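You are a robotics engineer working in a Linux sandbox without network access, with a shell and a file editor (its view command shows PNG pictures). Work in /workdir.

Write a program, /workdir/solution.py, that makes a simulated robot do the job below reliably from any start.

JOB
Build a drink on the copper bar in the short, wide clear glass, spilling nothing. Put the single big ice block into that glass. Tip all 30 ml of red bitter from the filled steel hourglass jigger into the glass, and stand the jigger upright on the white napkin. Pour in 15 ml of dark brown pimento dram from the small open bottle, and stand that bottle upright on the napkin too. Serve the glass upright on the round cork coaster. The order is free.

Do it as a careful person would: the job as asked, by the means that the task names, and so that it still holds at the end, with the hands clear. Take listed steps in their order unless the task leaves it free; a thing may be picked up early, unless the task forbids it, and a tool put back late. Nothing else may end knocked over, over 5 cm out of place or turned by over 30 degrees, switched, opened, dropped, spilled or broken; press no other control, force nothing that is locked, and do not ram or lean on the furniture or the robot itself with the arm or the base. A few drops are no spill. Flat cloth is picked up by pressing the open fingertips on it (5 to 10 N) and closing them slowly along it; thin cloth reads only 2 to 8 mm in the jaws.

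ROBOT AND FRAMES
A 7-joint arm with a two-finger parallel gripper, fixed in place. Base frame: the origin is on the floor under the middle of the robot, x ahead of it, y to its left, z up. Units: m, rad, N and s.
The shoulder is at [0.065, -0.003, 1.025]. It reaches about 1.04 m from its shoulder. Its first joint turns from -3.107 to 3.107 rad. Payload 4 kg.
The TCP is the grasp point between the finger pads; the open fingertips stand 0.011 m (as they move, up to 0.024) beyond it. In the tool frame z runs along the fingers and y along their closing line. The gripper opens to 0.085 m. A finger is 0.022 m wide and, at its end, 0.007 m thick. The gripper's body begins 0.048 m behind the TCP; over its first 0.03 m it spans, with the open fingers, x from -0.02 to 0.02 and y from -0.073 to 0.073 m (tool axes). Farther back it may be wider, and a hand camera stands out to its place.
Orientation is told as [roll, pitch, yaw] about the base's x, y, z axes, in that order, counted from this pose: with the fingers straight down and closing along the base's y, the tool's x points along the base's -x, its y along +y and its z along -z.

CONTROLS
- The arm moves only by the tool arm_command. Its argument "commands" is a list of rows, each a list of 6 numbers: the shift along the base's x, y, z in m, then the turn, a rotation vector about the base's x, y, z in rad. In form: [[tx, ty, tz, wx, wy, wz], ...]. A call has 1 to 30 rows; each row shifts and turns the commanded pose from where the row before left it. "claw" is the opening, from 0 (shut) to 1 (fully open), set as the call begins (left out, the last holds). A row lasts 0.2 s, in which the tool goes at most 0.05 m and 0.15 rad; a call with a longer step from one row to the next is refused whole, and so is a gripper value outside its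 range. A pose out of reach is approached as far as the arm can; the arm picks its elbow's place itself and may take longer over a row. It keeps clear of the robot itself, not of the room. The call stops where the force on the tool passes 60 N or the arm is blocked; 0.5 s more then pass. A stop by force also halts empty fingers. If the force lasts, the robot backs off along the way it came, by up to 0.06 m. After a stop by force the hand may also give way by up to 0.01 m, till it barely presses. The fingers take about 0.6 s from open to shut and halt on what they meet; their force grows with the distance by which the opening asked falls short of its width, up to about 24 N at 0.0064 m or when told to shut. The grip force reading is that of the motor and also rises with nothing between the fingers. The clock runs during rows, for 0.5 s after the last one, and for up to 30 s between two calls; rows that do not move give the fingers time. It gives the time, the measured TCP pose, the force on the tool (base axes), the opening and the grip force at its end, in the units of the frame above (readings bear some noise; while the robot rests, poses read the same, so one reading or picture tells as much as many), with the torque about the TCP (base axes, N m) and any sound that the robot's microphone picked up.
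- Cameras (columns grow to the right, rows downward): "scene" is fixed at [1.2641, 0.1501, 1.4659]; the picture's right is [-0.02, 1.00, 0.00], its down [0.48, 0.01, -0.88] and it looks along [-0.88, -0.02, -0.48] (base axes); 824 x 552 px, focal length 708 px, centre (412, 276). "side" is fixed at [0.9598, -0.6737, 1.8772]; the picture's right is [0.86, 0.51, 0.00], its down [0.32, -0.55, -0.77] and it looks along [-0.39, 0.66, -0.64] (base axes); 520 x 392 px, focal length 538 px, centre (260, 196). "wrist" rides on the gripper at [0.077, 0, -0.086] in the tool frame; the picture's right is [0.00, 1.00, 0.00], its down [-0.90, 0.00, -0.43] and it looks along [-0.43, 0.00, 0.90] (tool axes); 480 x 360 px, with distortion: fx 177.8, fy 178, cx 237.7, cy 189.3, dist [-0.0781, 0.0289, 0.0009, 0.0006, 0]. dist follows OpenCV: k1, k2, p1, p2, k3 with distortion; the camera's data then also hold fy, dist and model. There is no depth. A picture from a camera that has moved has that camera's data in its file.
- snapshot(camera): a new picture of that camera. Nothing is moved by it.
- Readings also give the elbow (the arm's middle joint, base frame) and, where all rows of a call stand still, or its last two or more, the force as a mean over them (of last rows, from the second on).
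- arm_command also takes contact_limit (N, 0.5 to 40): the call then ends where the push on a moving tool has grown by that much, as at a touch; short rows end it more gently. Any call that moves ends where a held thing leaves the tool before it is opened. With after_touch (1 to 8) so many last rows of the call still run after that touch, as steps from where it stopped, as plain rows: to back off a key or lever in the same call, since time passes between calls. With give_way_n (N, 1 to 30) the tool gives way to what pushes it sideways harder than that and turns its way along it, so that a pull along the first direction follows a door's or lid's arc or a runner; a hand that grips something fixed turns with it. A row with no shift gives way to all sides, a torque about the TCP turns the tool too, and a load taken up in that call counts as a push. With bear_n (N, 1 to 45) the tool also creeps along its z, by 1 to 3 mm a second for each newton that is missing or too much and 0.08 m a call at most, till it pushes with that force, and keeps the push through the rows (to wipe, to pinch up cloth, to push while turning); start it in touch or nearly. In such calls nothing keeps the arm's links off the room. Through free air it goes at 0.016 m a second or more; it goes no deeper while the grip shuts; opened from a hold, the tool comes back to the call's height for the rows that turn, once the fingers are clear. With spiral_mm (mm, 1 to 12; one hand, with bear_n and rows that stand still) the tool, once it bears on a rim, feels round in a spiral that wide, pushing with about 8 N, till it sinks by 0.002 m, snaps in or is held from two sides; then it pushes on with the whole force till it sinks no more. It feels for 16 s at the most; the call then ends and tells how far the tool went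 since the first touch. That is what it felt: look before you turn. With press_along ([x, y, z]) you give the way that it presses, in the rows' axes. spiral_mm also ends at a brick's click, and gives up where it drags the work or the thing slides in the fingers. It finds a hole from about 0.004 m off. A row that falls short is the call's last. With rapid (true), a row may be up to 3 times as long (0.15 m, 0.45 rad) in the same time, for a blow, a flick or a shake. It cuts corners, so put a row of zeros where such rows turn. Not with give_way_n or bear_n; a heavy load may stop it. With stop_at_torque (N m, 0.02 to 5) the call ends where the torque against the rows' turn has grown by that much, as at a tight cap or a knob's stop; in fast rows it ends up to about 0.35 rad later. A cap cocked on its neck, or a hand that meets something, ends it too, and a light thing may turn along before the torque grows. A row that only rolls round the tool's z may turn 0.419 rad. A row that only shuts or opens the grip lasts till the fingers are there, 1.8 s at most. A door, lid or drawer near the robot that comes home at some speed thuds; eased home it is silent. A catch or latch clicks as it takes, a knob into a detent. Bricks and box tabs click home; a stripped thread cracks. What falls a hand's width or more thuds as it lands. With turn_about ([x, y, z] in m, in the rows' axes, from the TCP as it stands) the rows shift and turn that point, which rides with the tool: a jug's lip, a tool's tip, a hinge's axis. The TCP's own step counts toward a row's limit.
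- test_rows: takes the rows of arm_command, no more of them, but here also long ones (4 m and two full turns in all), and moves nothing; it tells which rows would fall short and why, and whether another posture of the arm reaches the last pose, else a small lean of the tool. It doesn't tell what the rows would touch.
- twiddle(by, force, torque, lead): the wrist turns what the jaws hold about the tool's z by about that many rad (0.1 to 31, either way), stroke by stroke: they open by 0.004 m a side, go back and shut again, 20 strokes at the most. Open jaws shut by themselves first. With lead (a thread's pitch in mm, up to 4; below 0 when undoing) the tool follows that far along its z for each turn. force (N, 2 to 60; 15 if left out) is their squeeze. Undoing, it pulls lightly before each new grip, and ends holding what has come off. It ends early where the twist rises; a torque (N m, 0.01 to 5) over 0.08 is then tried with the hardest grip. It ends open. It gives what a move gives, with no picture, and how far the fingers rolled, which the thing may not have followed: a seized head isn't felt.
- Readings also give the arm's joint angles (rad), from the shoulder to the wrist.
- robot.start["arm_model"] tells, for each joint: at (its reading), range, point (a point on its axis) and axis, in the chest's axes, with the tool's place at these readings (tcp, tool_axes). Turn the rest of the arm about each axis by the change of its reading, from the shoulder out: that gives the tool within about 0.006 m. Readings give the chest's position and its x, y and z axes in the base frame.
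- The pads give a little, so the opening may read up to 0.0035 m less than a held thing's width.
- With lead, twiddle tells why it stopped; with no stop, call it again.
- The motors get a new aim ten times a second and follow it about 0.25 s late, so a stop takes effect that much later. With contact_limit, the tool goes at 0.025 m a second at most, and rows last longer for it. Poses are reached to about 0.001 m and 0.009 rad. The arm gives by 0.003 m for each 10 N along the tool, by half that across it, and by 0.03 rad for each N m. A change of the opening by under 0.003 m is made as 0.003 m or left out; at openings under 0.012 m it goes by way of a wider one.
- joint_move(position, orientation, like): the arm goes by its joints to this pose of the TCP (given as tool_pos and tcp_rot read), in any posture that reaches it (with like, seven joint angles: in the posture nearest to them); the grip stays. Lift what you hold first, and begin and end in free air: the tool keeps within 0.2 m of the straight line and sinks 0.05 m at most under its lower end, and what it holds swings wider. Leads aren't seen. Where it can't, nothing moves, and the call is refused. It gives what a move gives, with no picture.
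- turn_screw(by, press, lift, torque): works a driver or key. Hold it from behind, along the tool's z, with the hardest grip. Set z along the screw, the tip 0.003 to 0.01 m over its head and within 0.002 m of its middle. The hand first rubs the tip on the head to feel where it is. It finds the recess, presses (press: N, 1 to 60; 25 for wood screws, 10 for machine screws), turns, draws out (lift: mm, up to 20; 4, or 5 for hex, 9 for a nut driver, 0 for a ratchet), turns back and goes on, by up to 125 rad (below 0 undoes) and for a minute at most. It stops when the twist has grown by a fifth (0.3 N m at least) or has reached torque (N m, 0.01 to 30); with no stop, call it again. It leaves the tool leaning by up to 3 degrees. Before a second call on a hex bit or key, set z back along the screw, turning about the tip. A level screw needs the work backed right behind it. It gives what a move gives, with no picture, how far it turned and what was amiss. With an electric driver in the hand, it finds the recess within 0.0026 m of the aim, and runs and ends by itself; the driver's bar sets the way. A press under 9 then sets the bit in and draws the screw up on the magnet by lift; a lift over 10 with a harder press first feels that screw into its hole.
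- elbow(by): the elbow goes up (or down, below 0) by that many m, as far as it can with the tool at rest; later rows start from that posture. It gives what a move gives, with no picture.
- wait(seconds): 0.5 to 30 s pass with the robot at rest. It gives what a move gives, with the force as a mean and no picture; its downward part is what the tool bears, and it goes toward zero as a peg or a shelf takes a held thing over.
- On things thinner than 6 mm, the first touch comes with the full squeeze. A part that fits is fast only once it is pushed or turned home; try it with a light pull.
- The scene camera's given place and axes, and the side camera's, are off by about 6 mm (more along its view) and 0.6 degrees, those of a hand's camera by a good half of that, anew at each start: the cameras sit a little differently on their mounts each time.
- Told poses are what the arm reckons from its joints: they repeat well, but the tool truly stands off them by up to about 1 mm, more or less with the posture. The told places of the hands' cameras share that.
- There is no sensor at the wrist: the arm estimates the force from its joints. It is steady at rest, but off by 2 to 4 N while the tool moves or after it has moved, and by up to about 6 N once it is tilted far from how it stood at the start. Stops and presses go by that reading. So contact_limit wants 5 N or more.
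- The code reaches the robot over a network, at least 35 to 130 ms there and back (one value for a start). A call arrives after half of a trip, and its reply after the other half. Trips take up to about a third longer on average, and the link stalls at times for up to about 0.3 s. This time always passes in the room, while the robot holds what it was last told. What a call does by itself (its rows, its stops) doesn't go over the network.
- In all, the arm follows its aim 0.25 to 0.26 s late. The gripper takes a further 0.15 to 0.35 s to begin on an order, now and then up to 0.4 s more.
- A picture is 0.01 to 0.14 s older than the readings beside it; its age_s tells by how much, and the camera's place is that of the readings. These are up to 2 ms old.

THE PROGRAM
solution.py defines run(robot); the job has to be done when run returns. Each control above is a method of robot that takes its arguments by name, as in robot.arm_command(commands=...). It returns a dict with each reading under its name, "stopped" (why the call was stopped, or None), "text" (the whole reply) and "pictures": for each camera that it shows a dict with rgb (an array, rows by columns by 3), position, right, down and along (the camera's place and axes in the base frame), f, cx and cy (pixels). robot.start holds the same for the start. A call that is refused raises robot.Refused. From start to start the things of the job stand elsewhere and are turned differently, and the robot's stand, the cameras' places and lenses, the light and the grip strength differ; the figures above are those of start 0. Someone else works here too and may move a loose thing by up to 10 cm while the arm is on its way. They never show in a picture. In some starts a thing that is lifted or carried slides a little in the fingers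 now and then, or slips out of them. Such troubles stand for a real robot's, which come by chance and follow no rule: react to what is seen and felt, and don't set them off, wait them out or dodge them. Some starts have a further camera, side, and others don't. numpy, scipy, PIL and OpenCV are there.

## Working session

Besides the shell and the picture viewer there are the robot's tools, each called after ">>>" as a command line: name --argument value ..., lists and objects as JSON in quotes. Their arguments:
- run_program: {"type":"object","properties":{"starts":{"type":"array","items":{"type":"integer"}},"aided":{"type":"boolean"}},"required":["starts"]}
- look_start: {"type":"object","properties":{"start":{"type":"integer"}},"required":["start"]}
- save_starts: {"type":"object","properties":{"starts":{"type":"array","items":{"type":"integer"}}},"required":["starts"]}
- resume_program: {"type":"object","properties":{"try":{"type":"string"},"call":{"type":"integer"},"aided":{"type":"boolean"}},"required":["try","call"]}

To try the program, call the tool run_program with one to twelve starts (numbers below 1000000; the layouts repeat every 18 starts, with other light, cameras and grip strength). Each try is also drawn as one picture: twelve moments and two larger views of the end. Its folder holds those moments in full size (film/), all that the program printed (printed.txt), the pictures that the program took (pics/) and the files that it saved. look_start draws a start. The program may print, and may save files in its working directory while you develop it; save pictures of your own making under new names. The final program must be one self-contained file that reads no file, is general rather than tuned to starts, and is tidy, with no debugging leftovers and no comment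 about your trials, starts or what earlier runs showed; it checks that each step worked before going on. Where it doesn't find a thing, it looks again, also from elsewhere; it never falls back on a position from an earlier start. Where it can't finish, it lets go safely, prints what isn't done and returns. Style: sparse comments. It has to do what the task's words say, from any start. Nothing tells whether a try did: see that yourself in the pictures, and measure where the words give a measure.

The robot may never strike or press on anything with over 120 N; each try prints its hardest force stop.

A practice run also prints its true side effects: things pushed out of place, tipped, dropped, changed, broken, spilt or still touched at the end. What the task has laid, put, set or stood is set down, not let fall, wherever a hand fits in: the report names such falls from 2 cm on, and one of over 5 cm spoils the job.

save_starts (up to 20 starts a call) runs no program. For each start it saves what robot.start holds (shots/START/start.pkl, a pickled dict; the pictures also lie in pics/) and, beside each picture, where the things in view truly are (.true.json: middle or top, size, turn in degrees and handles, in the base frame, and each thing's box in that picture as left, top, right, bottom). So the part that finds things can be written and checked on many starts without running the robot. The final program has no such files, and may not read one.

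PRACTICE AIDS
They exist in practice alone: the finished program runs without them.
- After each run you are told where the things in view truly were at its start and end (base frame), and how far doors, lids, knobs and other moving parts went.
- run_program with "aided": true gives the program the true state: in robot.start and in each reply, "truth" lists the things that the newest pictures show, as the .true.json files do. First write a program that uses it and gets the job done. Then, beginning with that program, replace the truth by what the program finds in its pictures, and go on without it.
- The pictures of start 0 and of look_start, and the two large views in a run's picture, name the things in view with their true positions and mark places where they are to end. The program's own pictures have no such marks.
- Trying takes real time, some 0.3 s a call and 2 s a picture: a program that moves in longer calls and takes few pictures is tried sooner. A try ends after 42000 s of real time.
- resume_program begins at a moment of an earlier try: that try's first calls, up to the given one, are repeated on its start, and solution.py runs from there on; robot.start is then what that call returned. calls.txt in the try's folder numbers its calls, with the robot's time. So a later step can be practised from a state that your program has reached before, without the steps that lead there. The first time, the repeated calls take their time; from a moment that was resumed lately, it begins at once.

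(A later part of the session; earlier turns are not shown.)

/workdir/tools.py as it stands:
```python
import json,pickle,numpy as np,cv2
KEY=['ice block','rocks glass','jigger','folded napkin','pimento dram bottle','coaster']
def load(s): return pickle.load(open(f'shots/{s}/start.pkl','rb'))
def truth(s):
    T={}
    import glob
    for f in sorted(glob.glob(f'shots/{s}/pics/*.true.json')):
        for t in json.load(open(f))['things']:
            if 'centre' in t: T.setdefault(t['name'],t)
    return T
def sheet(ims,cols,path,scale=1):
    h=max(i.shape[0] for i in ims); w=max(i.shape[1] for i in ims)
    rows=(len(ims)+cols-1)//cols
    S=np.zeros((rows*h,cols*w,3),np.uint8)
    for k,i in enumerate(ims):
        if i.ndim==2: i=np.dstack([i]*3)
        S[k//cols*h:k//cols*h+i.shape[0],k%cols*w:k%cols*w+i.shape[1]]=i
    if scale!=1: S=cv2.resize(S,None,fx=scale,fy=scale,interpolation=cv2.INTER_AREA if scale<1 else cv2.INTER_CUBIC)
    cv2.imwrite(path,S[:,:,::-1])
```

View /workdir/v/s0.png

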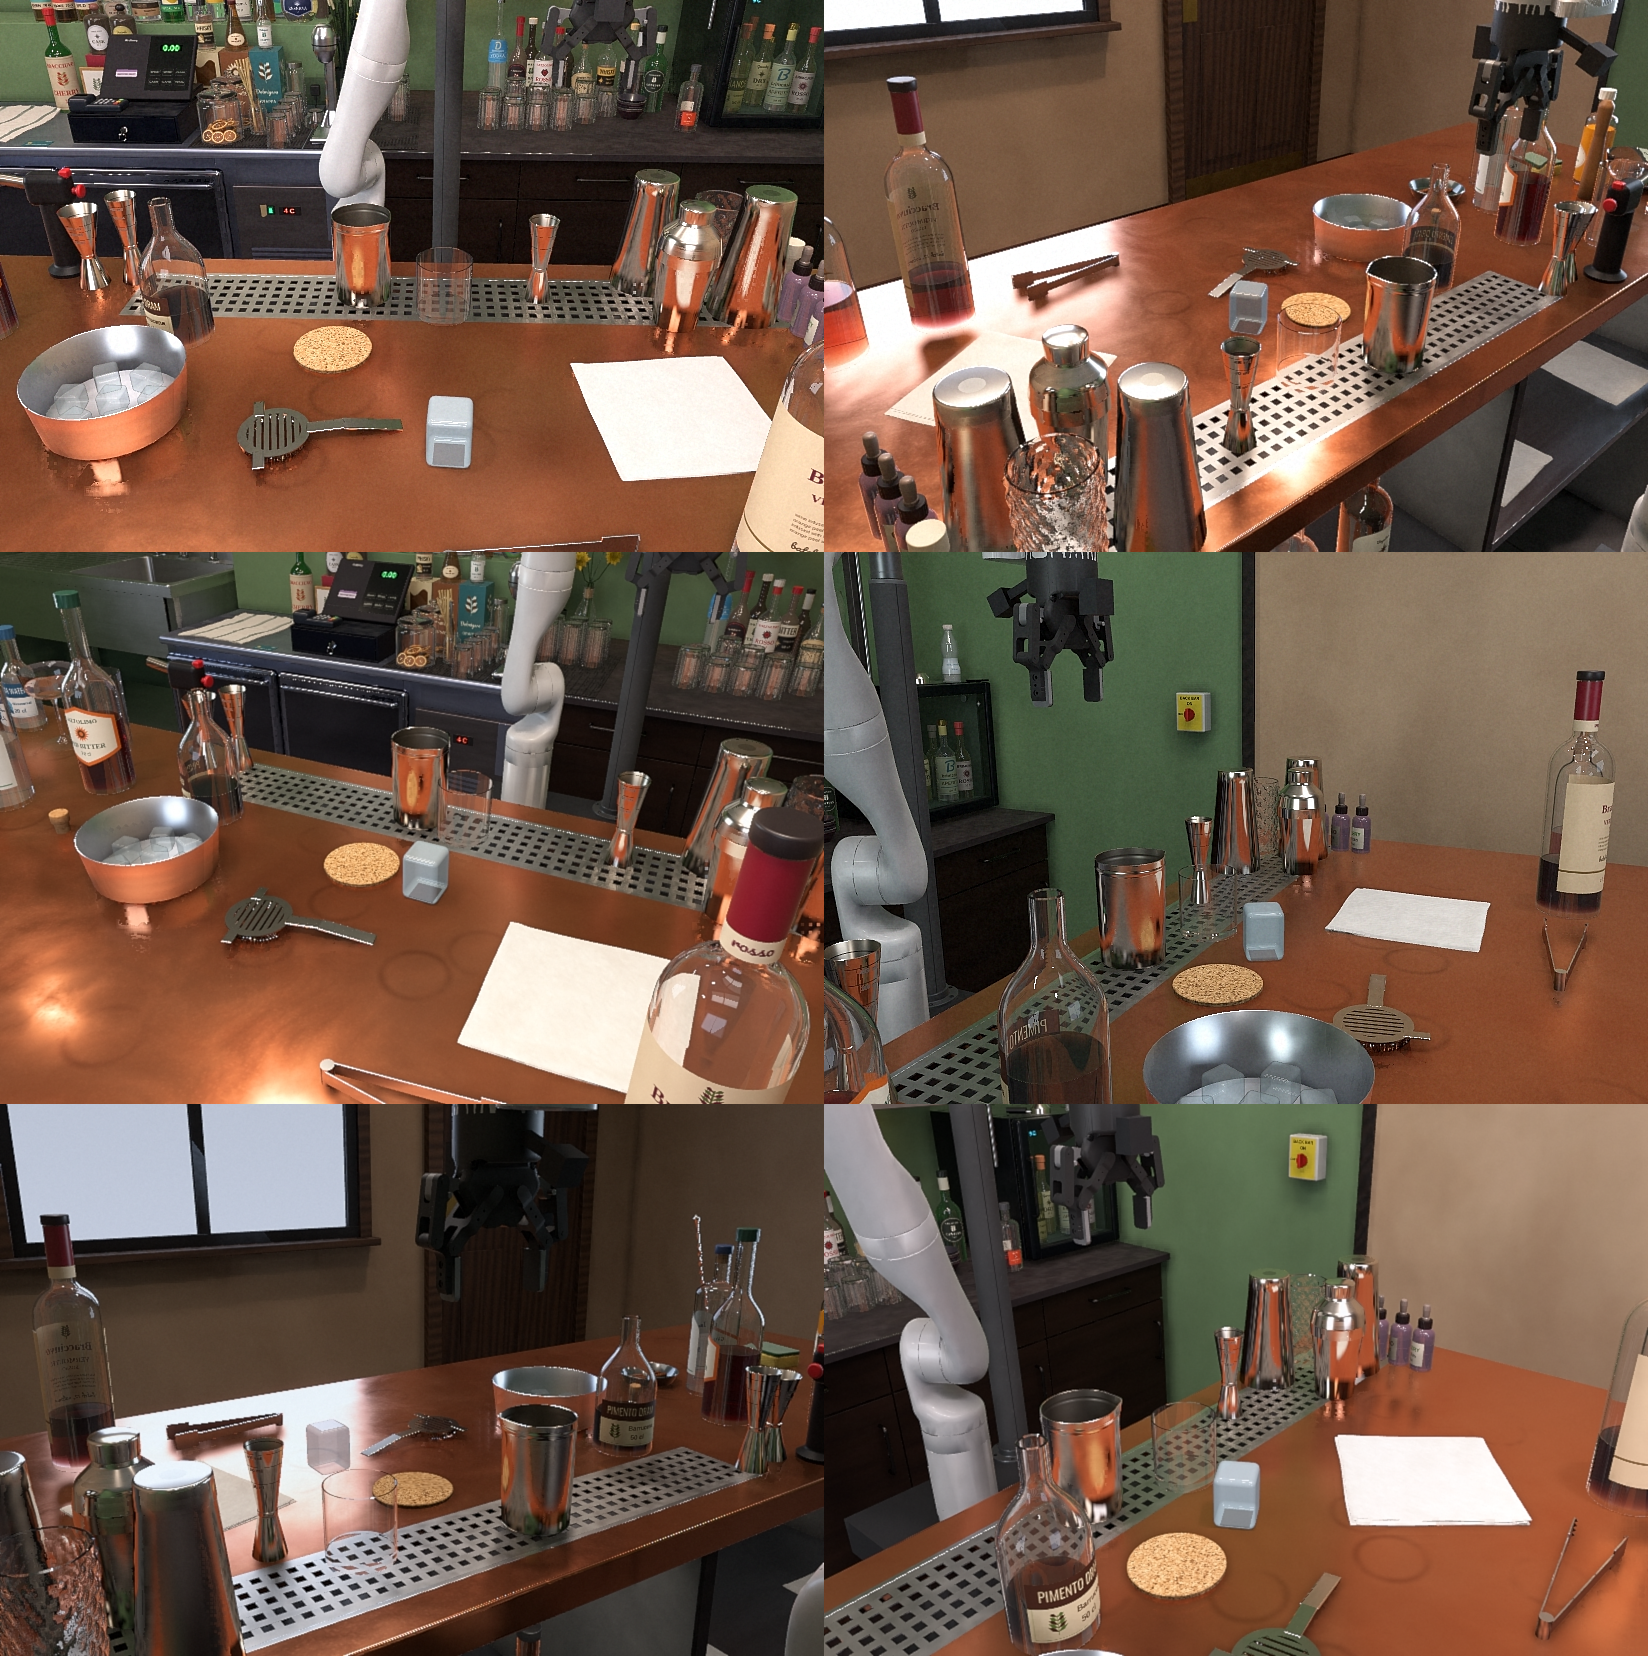

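View /workdir/v/s1.png

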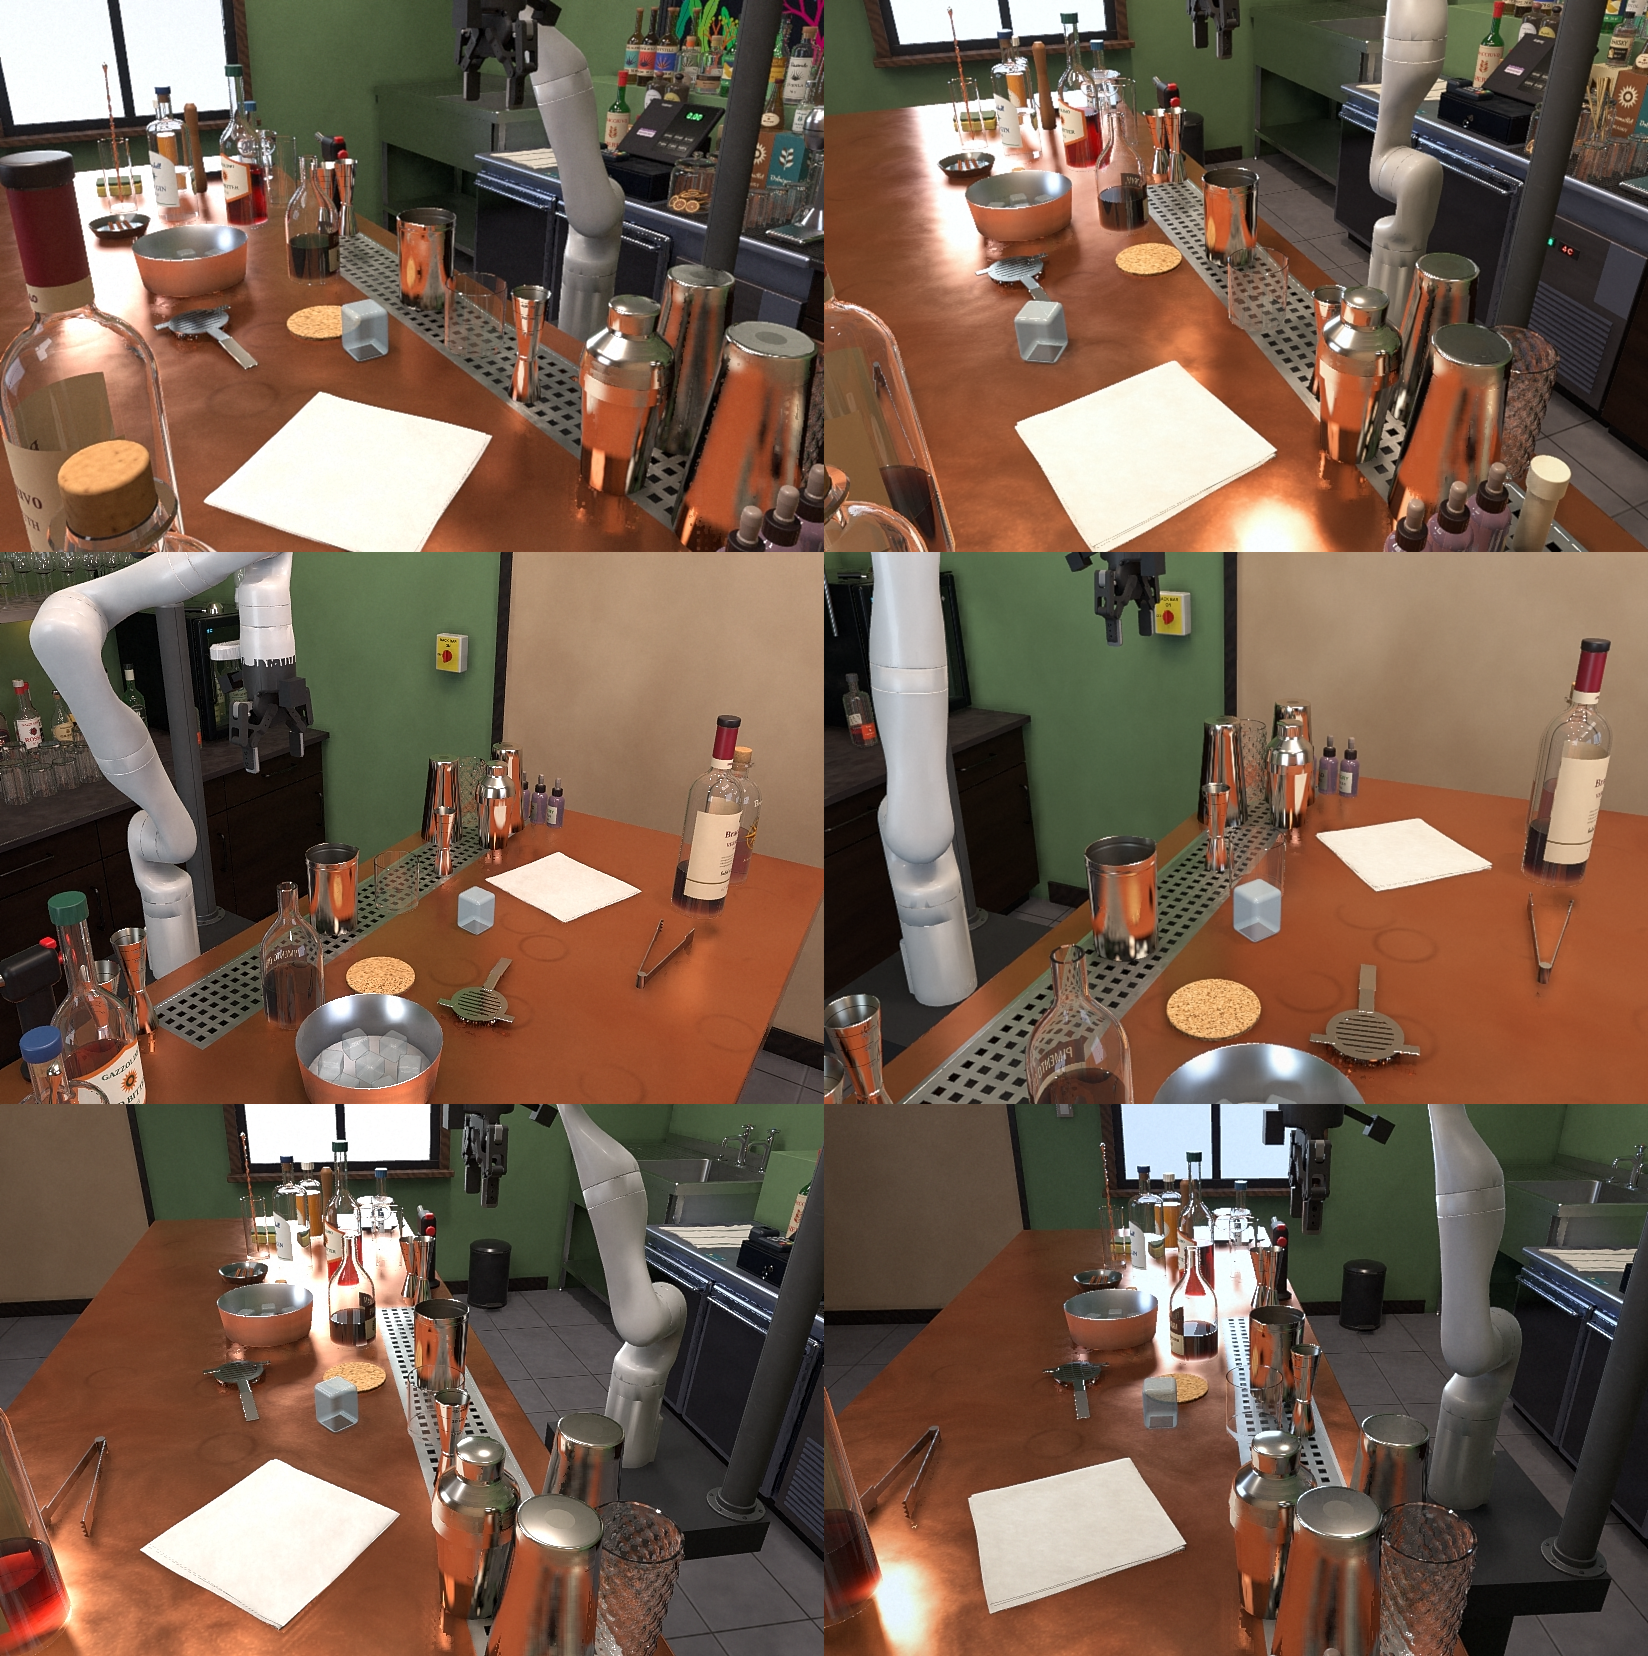

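View /workdir/v/s2.png

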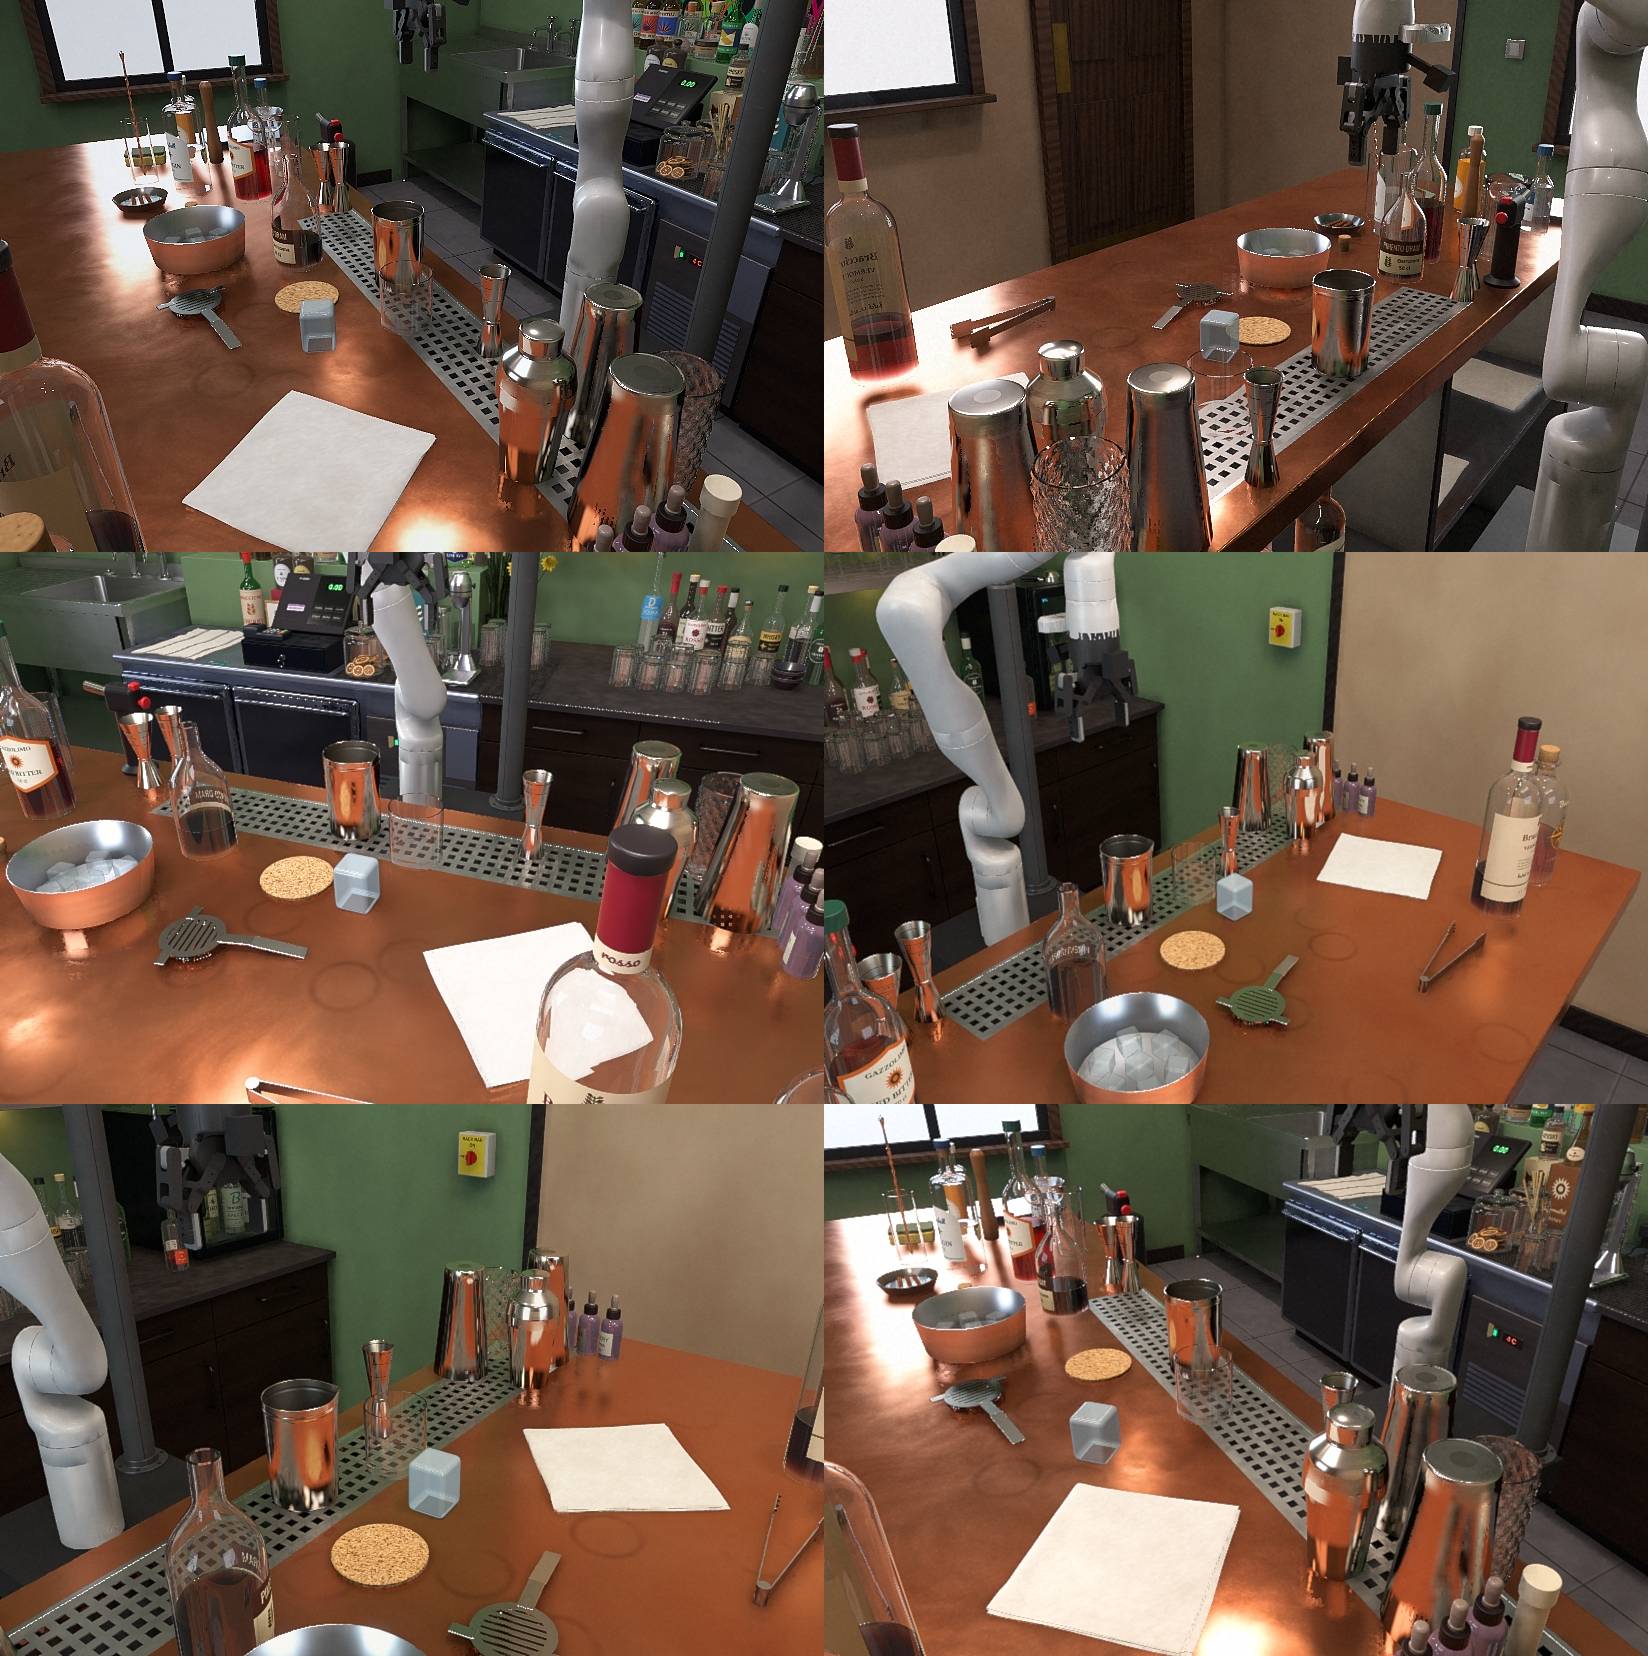

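```bash
cd /workdir; python3 -c "
from tools import *
sheet([load(s)['pictures']['wrist']['rgb'] for s in (0,1,2,3,4,10)],3,'v/a.png')
sheet([load(s)['pictures']['side']['rgb'] for s in (1,2,3,4,9,10)],3,'v/b.png')
import collections
P=collections.defaultdict(list)
for s in range(18):
    T=truth(s); d=load(s)
    w=d['pictures']['wrist']
    print(s, d['pictures']['side']['position'], w['f'],w['cx'],w['cy'],w['dist'], d['tcp_rot'], T.get('medium shaker tin',{}).get('centre'))
    for k,t in T.items():
        if k not in KEY: P[k].append((s,t['centre'],t['size']))
for k,v in P.items(): print(k,len(v),v[0])
"
```

```text
0 [ 0.9598 -0.6737  1.8772] 177.8 237.7 189.3 [-0.0781  0.0289  0.0009  0.0006  0.    ] [0.002, 0.002, -0.002] [0.325, 0.457, 1.03]
1 [0.7567 0.7525 1.7177] 177.8 237.7 189.3 [-0.0781  0.0289  0.0009  0.0006  0.    ] [0.0, 0.0, 0.002] NoneTraceback (most recent call last):
  File "<string>", line 12, in <module>
    if k not in KEY: P[k].append((s,t['centre'],t['size']))
                                                ~^^^^^^^^
KeyError: 'size'
```

View /workdir/v/a.png

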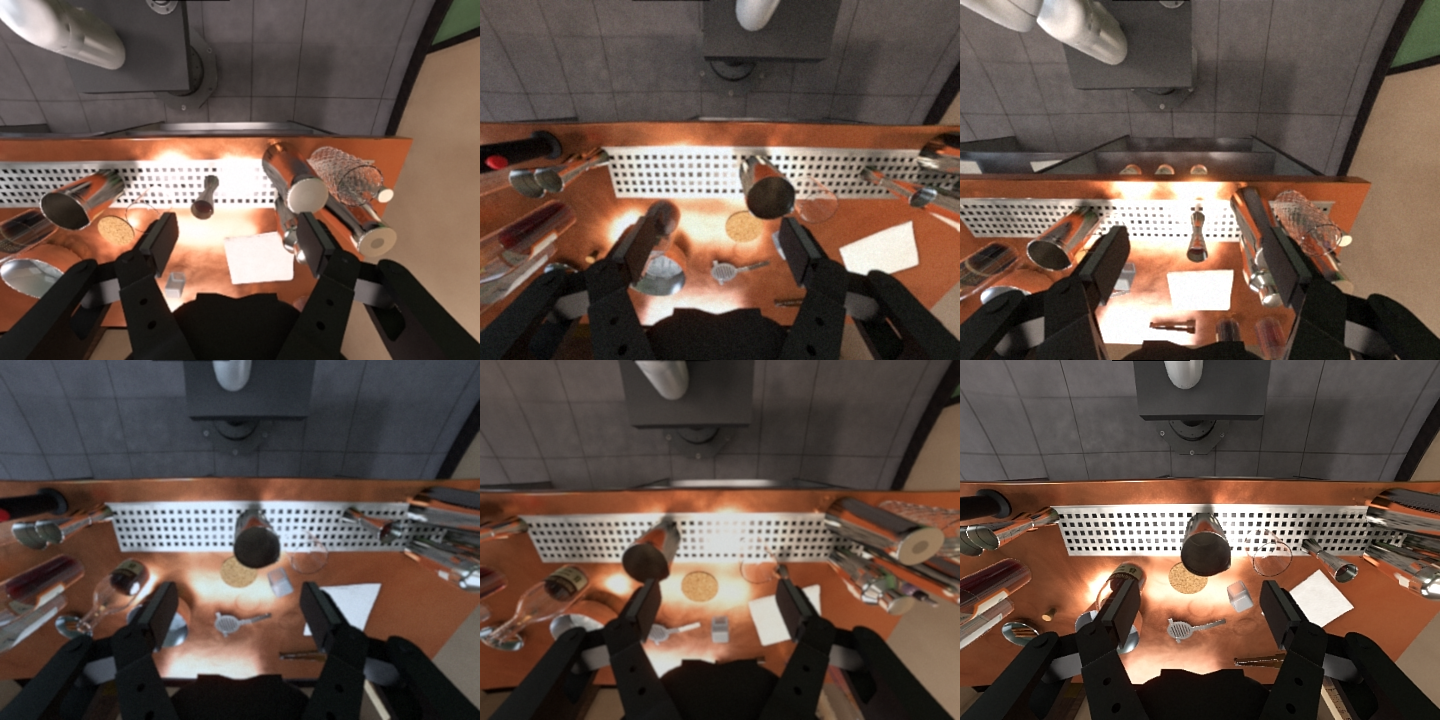

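View /workdir/v/b.png

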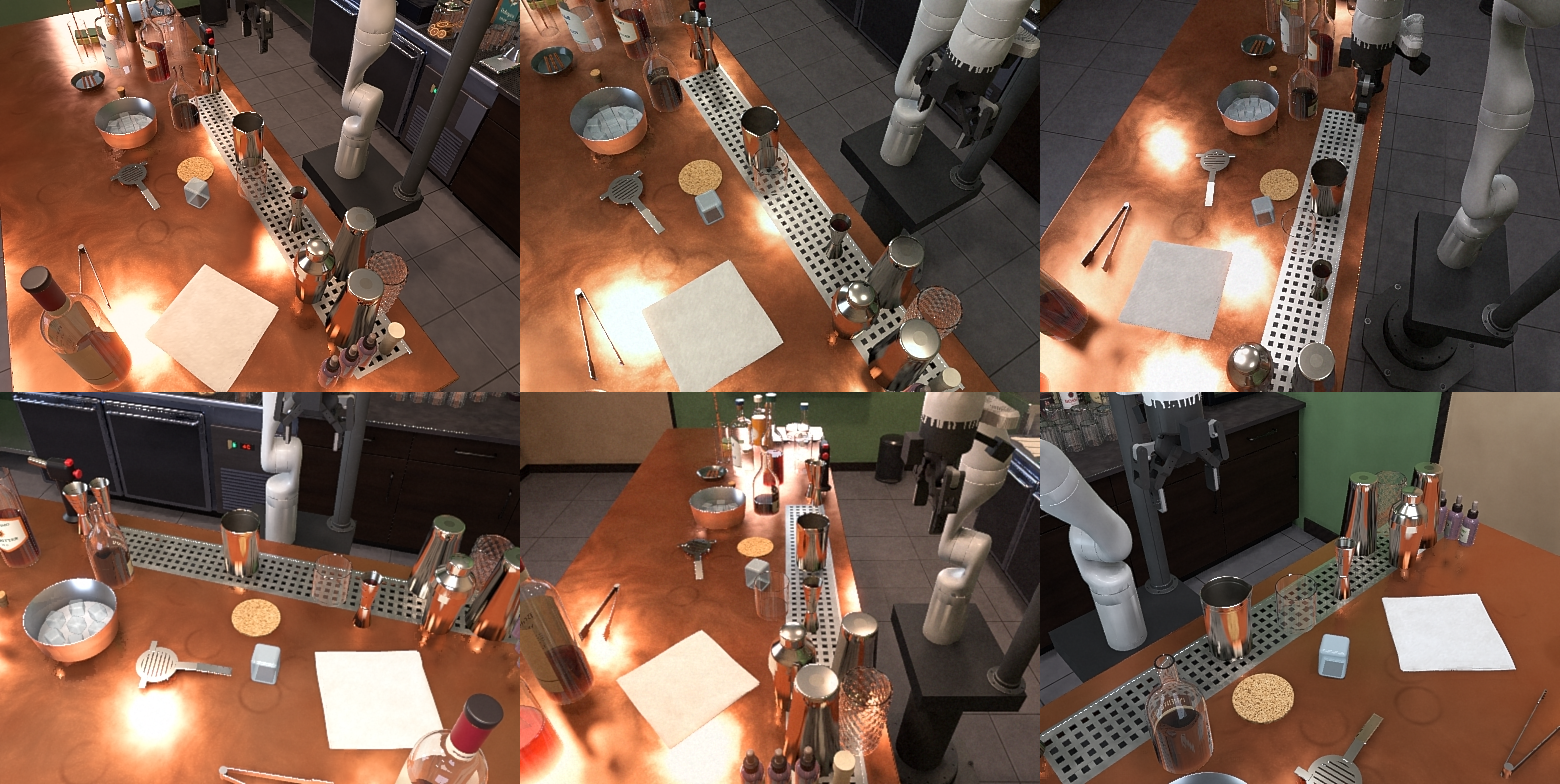

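```bash
cd /workdir; python3 -c "
from tools import *
from scipy.spatial.transform import Rotation as R
import collections
np.set_printoptions(precision=3,suppress=True,linewidth=200)
P=collections.defaultdict(list)
for s in range(18):
    T=truth(s); d=load(s)
    w=d['pictures']['wrist']
    Rt=R.from_euler('xyz',d['tcp_rot']).as_matrix()@np.diag([-1,1,-1])
    print(s, w['f'],w['cx'],w['cy'],w['dist'],w['rgb'].shape, np.array(d['tcp_rot']), Rt.T@(w['position']-d['tool_pos']),Rt.T@w['along'],Rt.T@w['right'])
    for k,t in T.items():
        if k not in KEY: P[k].append((s,t['centre'],t.get('size')))
for k,v in P.items(): print(k,len(v),v[0], [(x[0],x[1][:2]) for x in v] if k=='cobbler shaker' else '')
"
```

```text
0 177.8 237.7 189.3 [-0.078  0.029  0.001  0.001  0.   ] (360, 480, 3) [ 0.002  0.002 -0.002] [ 0.076 -0.001 -0.085] [-0.43  -0.001  0.903] [-0.001  1.     0.   ]
1 177.8 237.7 189.3 [-0.078  0.029  0.001  0.001  0.   ] (360, 480, 3) [0.    0.    0.002] [ 0.076 -0.002 -0.086] [-0.429 -0.     0.903] [-0.002  1.    -0.   ]
2 177.8 237.7 189.3 [-0.078  0.029  0.001  0.001  0.   ] (360, 480, 3) [0. 0. 0.] [ 0.077  0.002 -0.086] [-0.43  -0.     0.903] [0.001 1.    0.001]
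3 177.8 237.7 189.3 [-0.078  0.029  0.001  0.001  0.   ] (360, 480, 3) [ 0.004 -0.002 -0.002] [ 0.078 -0.001 -0.086] [-0.429 -0.     0.903] [0.    1.    0.001]
4 177.8 237.7 189.3 [-0.078  0.029  0.001  0.001  0.   ] (360, 480, 3) [-0.002 -0.005  0.002] [ 0.078  0.    -0.086] [-0.431 -0.001  0.902] [-0.     1.     0.001]
5 177.8 237.7 189.3 [-0.078  0.029  0.001  0.001  0.   ] (360, 480, 3) [ 0.002 -0.002  0.   ] [ 0.075  0.    -0.086] [-0.431 -0.     0.902] [0. 1. 0.]
6 177.8 237.7 189.3 [-0.078  0.029  0.001  0.001  0.   ] (360, 480, 3) [0.002 0.    0.   ] [ 0.076  0.002 -0.085] [-0.431  0.001  0.902] [ 0.001  1.    -0.001]
7 177.8 237.7 189.3 [-0.078  0.029  0.001  0.001  0.   ] (360, 480, 3) [0.002 0.    0.   ] [ 0.075  0.001 -0.086] [-0.429 -0.     0.903] [0. 1. 0.]
8 177.8 237.7 189.3 [-0.078  0.029  0.001  0.001  0.   ] (360, 480, 3) [0. 0. 0.] [ 0.077 -0.002 -0.086] [-0.431  0.001  0.902] [ 0.001  1.    -0.   ]
9 177.8 237.7 189.3 [-0.078  0.029  0.001  0.001  0.   ] (360, 480, 3) [ 0.    -0.001  0.   ] [ 0.076  0.002 -0.086] [-0.429  0.002  0.903] [ 0.001  1.    -0.001]
10 177.8 237.7 189.3 [-0.078  0.029  0.001  0.001  0.   ] (360, 480, 3) [ 0.002 -0.002  0.   ] [ 0.075  0.    -0.086] [-0.431  0.001  0.902] [ 0.     1.    -0.001]
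11 177.8 237.7 189.3 [-0.078  0.029  0.001  0.001  0.   ] (360, 480, 3) [ 0.    -0.002  0.   ] [ 0.078 -0.002 -0.086] [-0.429 -0.001  0.903] [0.001 1.    0.001]
12 177.8 237.7 189.3 [-0.078  0.029  0.001  0.001  0.   ] (360, 480, 3) [0. 0. 0.] [ 0.078 -0.001 -0.086] [-0.432 -0.001  0.902] [0.001 1.    0.002]
13 177.8 237.7 189.3 [-0.078  0.029  0.001  0.001  0.   ] (360, 480, 3) [ 0.     0.    -0.002] [ 0.078  0.001 -0.086] [-0.429 -0.     0.903] [0. 1. 0.]
14 177.8 237.7 189.3 [-0.078  0.029  0.001  0.001  0.   ] (360, 480, 3) [ 0.    -0.002 -0.002] [ 0.076 -0.001 -0.086] [-0.43   0.     0.903] [ 0.001  1.    -0.   ]
15 177.8 237.7 189.3 [-0.078  0.029  0.001  0.001  0.   ] (360, 480, 3) [ 0.002 -0.003 -0.002] [ 0.079  0.001 -0.086] [-0.43   0.002  0.903] [ 0.001  1.    -0.002]
16 177.8 237.7 189.3 [-0.078  0.029  0.001  0.001  0.   ] (360, 480, 3) [ 0.002 -0.004 -0.002] [ 0.078 -0.001 -0.086] [-0.43   0.     0.903] [0.002 1.    0.001]
17 177.8 237.7 189.3 [-0.078  0.029  0.001  0.001  0.   ] (360, 480, 3) [ 0.    -0.002  0.   ] [ 0.077  0.002 -0.086] [-0.429  0.001  0.903] [-0.001  1.    -0.001]
medium shaker tin 9 (0, [0.325, 0.457, 1.03], [0.088, 0.086, 0.17]) 
shaker lid 8 (0, [0.434, 0.478, 1.082], [0.082, 0.082, 0.077]) 
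cobbler shaker 7 (0, [0.435, 0.478, 0.998], [0.077, 0.075, 0.106]) [(0, [0.435, 0.478]), (2, [0.535, 0.378]), (4, [0.485, 0.428]), (5, [0.485, 0.378]), (9, [0.485, 0.378]), (11, [0.435, 0.428]), (17, [0.535, 0.378])]
cut mixing glass 4 (0, [0.325, 0.554, 1.013], [0.074, 0.072, 0.135]) 
large shaker tin 4 (0, [0.404, 0.58, 1.034], [0.092, 0.09, 0.178]) 
salt tube cap 3 (0, [0.365, 0.646, 1.026], [0.029, 0.029, 0.02]) 
dropper cap 3 (0, [0.415, 0.641, 1.005], [0.022, 0.022, 0.097]) 
salt tube 3 (0, [0.365, 0.646, 0.989], [0.024, 0.024, 0.088]) 
mixing tin 17 (1, [0.428, -0.003, 1.009], [0.082, 0.08, 0.128]) 
tall jigger 10 (1, [0.392, -0.352, 1.013], [0.043, 0.042, 0.136]) 
torch gas knob 7 (1, [0.365, -0.423, 1.076], None) 
torch igniter 6 (1, [0.365, -0.438, 1.104], None) 
wide jigger 5 (1, [0.406, -0.41, 1.005], [0.055, 0.054, 0.12]) 
ice cube 4 (1, [0.659, -0.236, 0.962], [0.027, 0.027, 0.027]) 
bar torch 3 (1, [0.365, -0.49, 1.025], [0.112, 0.064, 0.16]) 
red bitter bottle cap 2 (7, [0.49, -0.5, 1.235], [0.032, 0.032, 0.019]) 
cocktail strainer 1 (13, [0.68, 0.029, 0.952], [0.177, 0.106, 0.015]) 
```

```bash
cd /workdir; python3 -c "
from tools import *
g=lambda im:(255*(im/255.)**0.6).astype(np.uint8)
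sheet([g(load(s)['pictures']['wrist']['rgb'][180:]) for s in range(18)],3,'v/a.png')
"
cat > solution.py <<'E'
import numpy as np, pickle
from scipy.spatial.transform import Rotation as Rot
R0=np.diag([-1.,1,-1])
def run(robot):
    st={'r':robot.start}
    print([m for m in dir(robot) if not m.startswith('_')])
    print(robot.start.get('truth'))
    def pose():
        r=st['r']; return np.array(r['tool_pos']),Rot.from_euler('xyz',r['tcp_rot']).as_matrix()@R0
    def go(p,R,claw=None):
        p0,Ra=pose()
        w=Rot.from_matrix(R@Ra.T).as_rotvec(); d=np.array(p)-p0
        n=int(max(np.linalg.norm(d)/0.04,np.linalg.norm(w)/0.12))+1
        r=robot.arm_command(commands=[list(d/n)+list(w/n)]*n+[[0]*6]*2)
        st['r']=r
        print(r['text']); print(list(r.keys()), list(r.get('pictures',{})))
        return r
    def ori(yaw,pitch): return (Rot.from_euler('z',yaw)*Rot.from_euler('y',-pitch)).as_matrix()@R0
    out=[]
    def snap():
        r=robot.snapshot(camera='wrist'); out.append(r); print(r['text'],list(r.keys()))
    go([0.4,0.3,1.26],ori(0,0))
    go([0.5,0.3,1.22],ori(0,0)); snap()
    go([0.56,0.16,1.16],ori(0,0)); snap()
    go([0.52,0.16,1.10],ori(0,0)); snap()
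    go([0.52,0.16,1.25],ori(0,0)); 
    go([0.56,-0.18,1.25],ori(0,0)); snap()
    go([0.45,-0.1,1.25],ori(-0.3,0.6)); snap()
    print(robot.test_rows(commands=[[0,0,-0.1,0,-0.6,0],[-0.1,0,0,0,0,0]]))
    pickle.dump(out,open('out.pkl','wb'))
E
```

```text
(no output)
```

View /workdir/v/a.png

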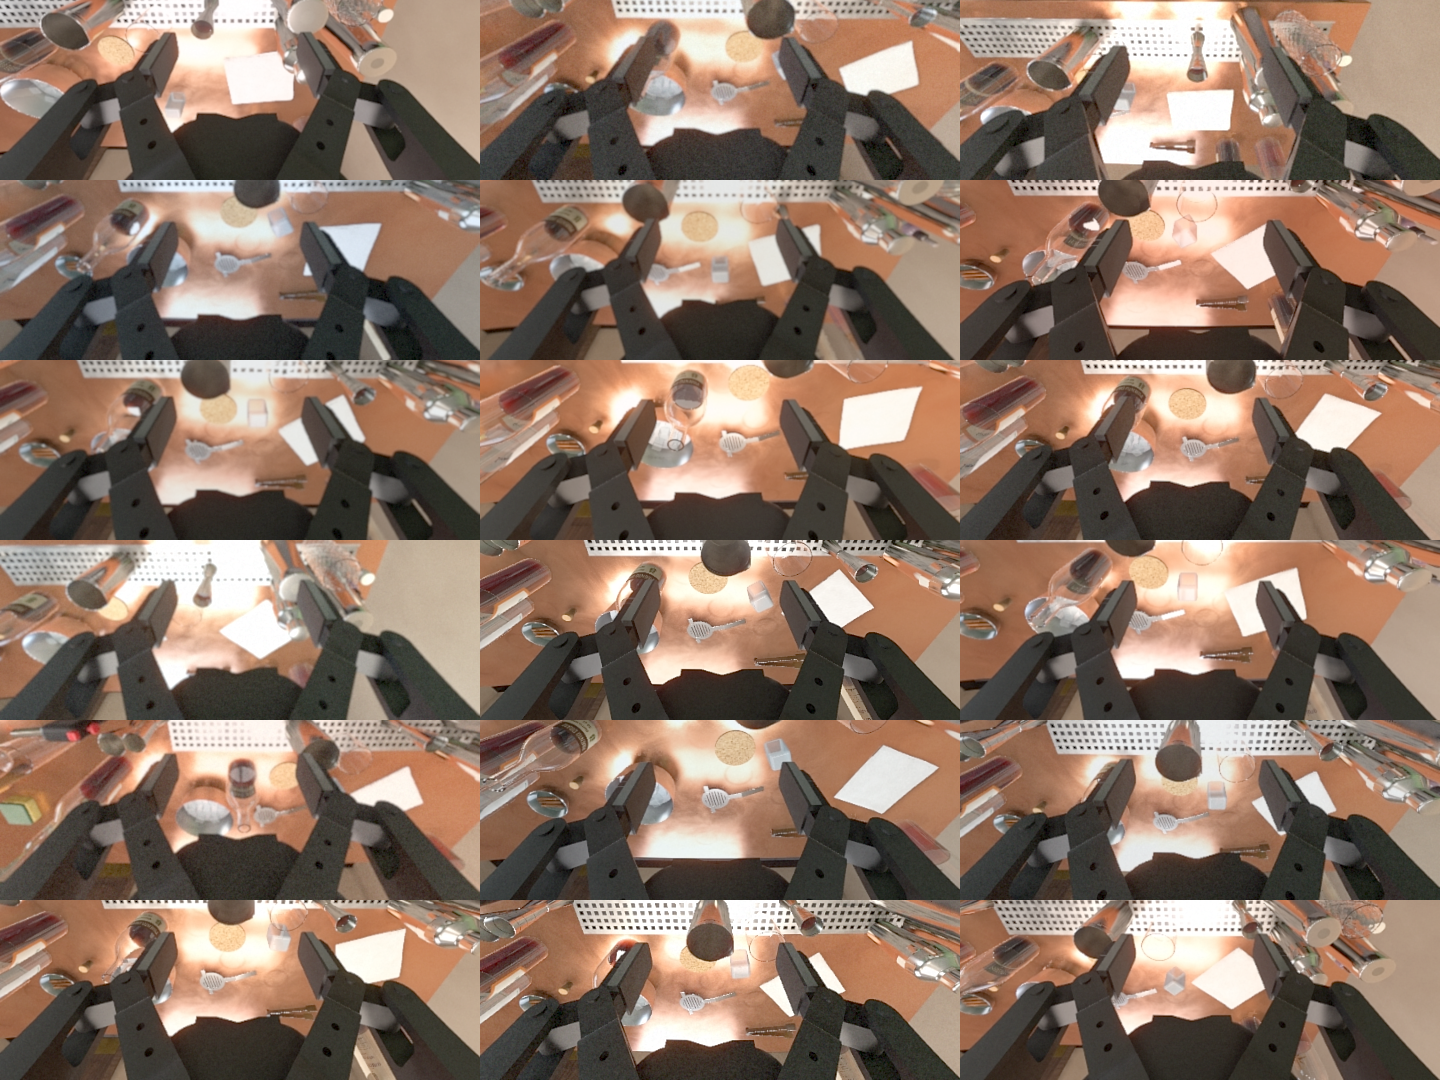

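>>> run_program --starts '[0]' --aided true

```text
start 0: the program ran to its end; ended at 12 s after 13 calls; force stops 0; side effects: none; picture: runs/002_start0/film.png
truly, at the start (base frame, m): ice block middle [0.704, 0.167, 0.976], turned -93.0 degrees; rocks glass top [0.421, 0.162, 0.957], turned 90.0 degrees; jigger middle [0.375, 0.298, 1.006], turned 153.0 degrees; rocks glass middle [0.421, 0.162, 0.986], turned 90.0 degrees; folded napkin middle [0.627, 0.427, 0.948], turned -83.0 degrees; pimento dram bottle middle [0.489, -0.184, 1.04], turned 33.0 degrees; coaster middle [0.52, 0.02, 0.948], turned 166.0 degrees; medium shaker tin middle [0.325, 0.457, 1.03], turned 90.0 degrees; shaker lid middle [0.434, 0.478, 1.082], turned 90.0 degrees; cobbler shaker middle [0.435, 0.478, 0.998], turned 90.0 degrees; cut mixing glass middle [0.325, 0.554, 1.013], turned 90.0 degrees; large shaker tin middle [0.404, 0.58, 1.034], turned 90.0 degrees; salt tube cap middle [0.365, 0.646, 1.026], turned 90.0 degrees; dropper cap middle [0.415, 0.641, 1.005], turned 90.0 degrees; salt tube middle [0.365, 0.646, 0.989], turned 90.0 degrees; dropper cap middle [0.455, 0.644, 1.005], turned 110.0 degrees
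truly, at the end (base frame, m): ice block middle [0.704, 0.167, 0.976], turned -93.0 degrees; rocks glass top [0.421, 0.162, 0.957], turned 90.0 degrees; jigger middle [0.375, 0.298, 1.006], turned 153.0 degrees; rocks glass middle [0.421, 0.162, 0.986], turned 90.0 degrees; folded napkin middle [0.627, 0.427, 0.948], turned -83.0 degrees; pimento dram bottle middle [0.489, -0.184, 1.04], turned 33.0 degrees; coaster middle [0.52, 0.02, 0.948], turned 166.0 degrees; mixing tin middle [0.378, 0.046, 1.009], turned 90.0 degrees; tall jigger middle [0.342, -0.302, 1.013], turned 90.0 degrees; ice cube middle [0.609, -0.186, 0.962], turned 158.0 degrees; torch igniter middle [0.315, -0.388, 1.104], slid to -0.0 (shut 0.0, open 0.004); torch gas knob middle [0.315, -0.374, 1.076], turned to 0.0 degrees (shut 0.0, open 90.0); red bitter bottle cap middle [0.49, -0.45, 1.235], turned 102.0 degrees; ice cube middle [0.609, -0.233, 0.962], turned -153.0 degrees; ice cube middle [0.65, -0.163, 0.962], turned 87.0 degrees; ice tub middle [0.65, -0.21, 0.976], turned 90.0 degrees
truly, parts that move: torch igniter slides from 0 (shut) to 4 (open) mm: -0 at the start, -0 to -0 on the way, -0 at the end; torch gas knob turns from 0 (shut) to 90 (open) degrees: 0 at the start, 0 to 0 on the way, 0 at the end
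aken ['stopped', 'text', 'taken', 'truth', 'pictures']
{'stopped': None, 'text': 'every row is in reach', 'every row is in reach': '', 'truth': [{'name': 'ice block', 'centre': [0.704, 0.167, 0.976], 'size': [0.046, 0.046, 0.062], 'yaw': -93.0, 'tilt': 0, 'foot_top_z': [0.945, 1.007]}, {'name': 'rocks glass', 'top': [0.421, 0.162, 0.957], 'size': [0.052, 0.052], 'yaw': 90.0}, {'name': 'jigger', 'centre': [0.375, 0.298, 1.006], 'size': [0.041, 0.04, 0.123], 'yaw': 153.0, 'tilt': 0, 'foot_top_z': [0.945, 1.068]}, {'name': 'rocks glass', 'centre': [0.421, 0.162, 0.986], 'size': [0.077, 0.075, 0.083], 'yaw': 90.0, 'tilt': 0, 'foot_top_z': [0.945, 1.028]}, {'name': 'folded napkin', 'centre': [0.627, 0.427, 0.948], 'size': [0.2, 0.2, 0.006], 'yaw': -83.0, 'tilt': 0, 'foot_top_z': [0.945, 0.952]}, {'name': 'pimento dram bottle', 'centre': [0.489, -0.184, 1.04], 'size': [0.082, 0.082, 0.19], 'yaw': 33.0, 'tilt': 0, 'foot_top_z': [0.945, 1.135]}, {'name': 'coaster', 'centre': [0.52, 0.02, 0.948], 'size': [0.1, 0.1, 0.006], 'yaw': 166.0, 'tilt': 0, 'foot_top_z': [0.945, 0.951]}, {'name': 'mixing tin', 'centre': [0.378, 0.046, 1.009], 'size': [0.082, 0.08, 0.128], 'yaw': 90.0, 'tilt': 0, 'foot_top_z': [0.945, 1.073]}, {'name': 'tall jigger', 'centre': [0.342, -0.302, 1.013], 'size': [0.043, 0.042, 0.136], 'yaw': 90.0, 'tilt': 0, 'foot_top_z': [0.945, 1.081]}, {'name': 'ice cube', 'centre': [0.609, -0.186, 0.962], 'size': [0.027, 0.027, 0.027], 'yaw': 158.0, 'tilt': 0, 'foot_top_z': [0.949, 0.976]}, {'name': 'torch igniter', 'centre': [0.315, -0.388, 1.104], 'handles': [[0.315, -0.388, 1.109]], 'moves': 'slides', 'axis': [0.0, 0.0, -1.0], 'now': -0.0, 'shut_open': [0.0, 0.004]}, {'name': 'torch gas knob', 'centre': [0.315, -0.374, 1.076], 'handles': [[0.315, -0.371, 1.076]], 'moves':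 'turns', 'axis': [0.0, 1.0, 0.0], 'pivot': [0.315, -0.382, 1.076], 'now': 0.0, 'shut_open': [0.0, 90.0]}, {'name': 'red bitter bottle cap', 'centre': [0.49, -0.45, 1.235], 'size': [0.032, 0.032, 0.019], 'yaw': 102.0, 'tilt': 0, 'foot_top_z': [1.226, 1.245]}, {'name': 'ice cube', 'centre': [0.609, -0.233, 0.962], 'size': [0.027, 0.027, 0.027], 'yaw': -153.0, 'tilt': 0, 'foot_top_z': [0.949, 0.976]}, {'name': 'ice cube', 'centre': [0.65, -0.163, 0.962], 'size': [0.027, 0.027, 0.027], 'yaw': 87.0, 'tilt': 0, 'foot_top_z': [0.949, 0.976]}, {'name': 'ice tub', 'centre': [0.65, -0.21, 0.976], 'size': [0.172, 0.168, 0.062], 'yaw': 90.0, 'tilt': 0, 'foot_top_z': [0.945, 1.007]}], 'pictures': {}}
```

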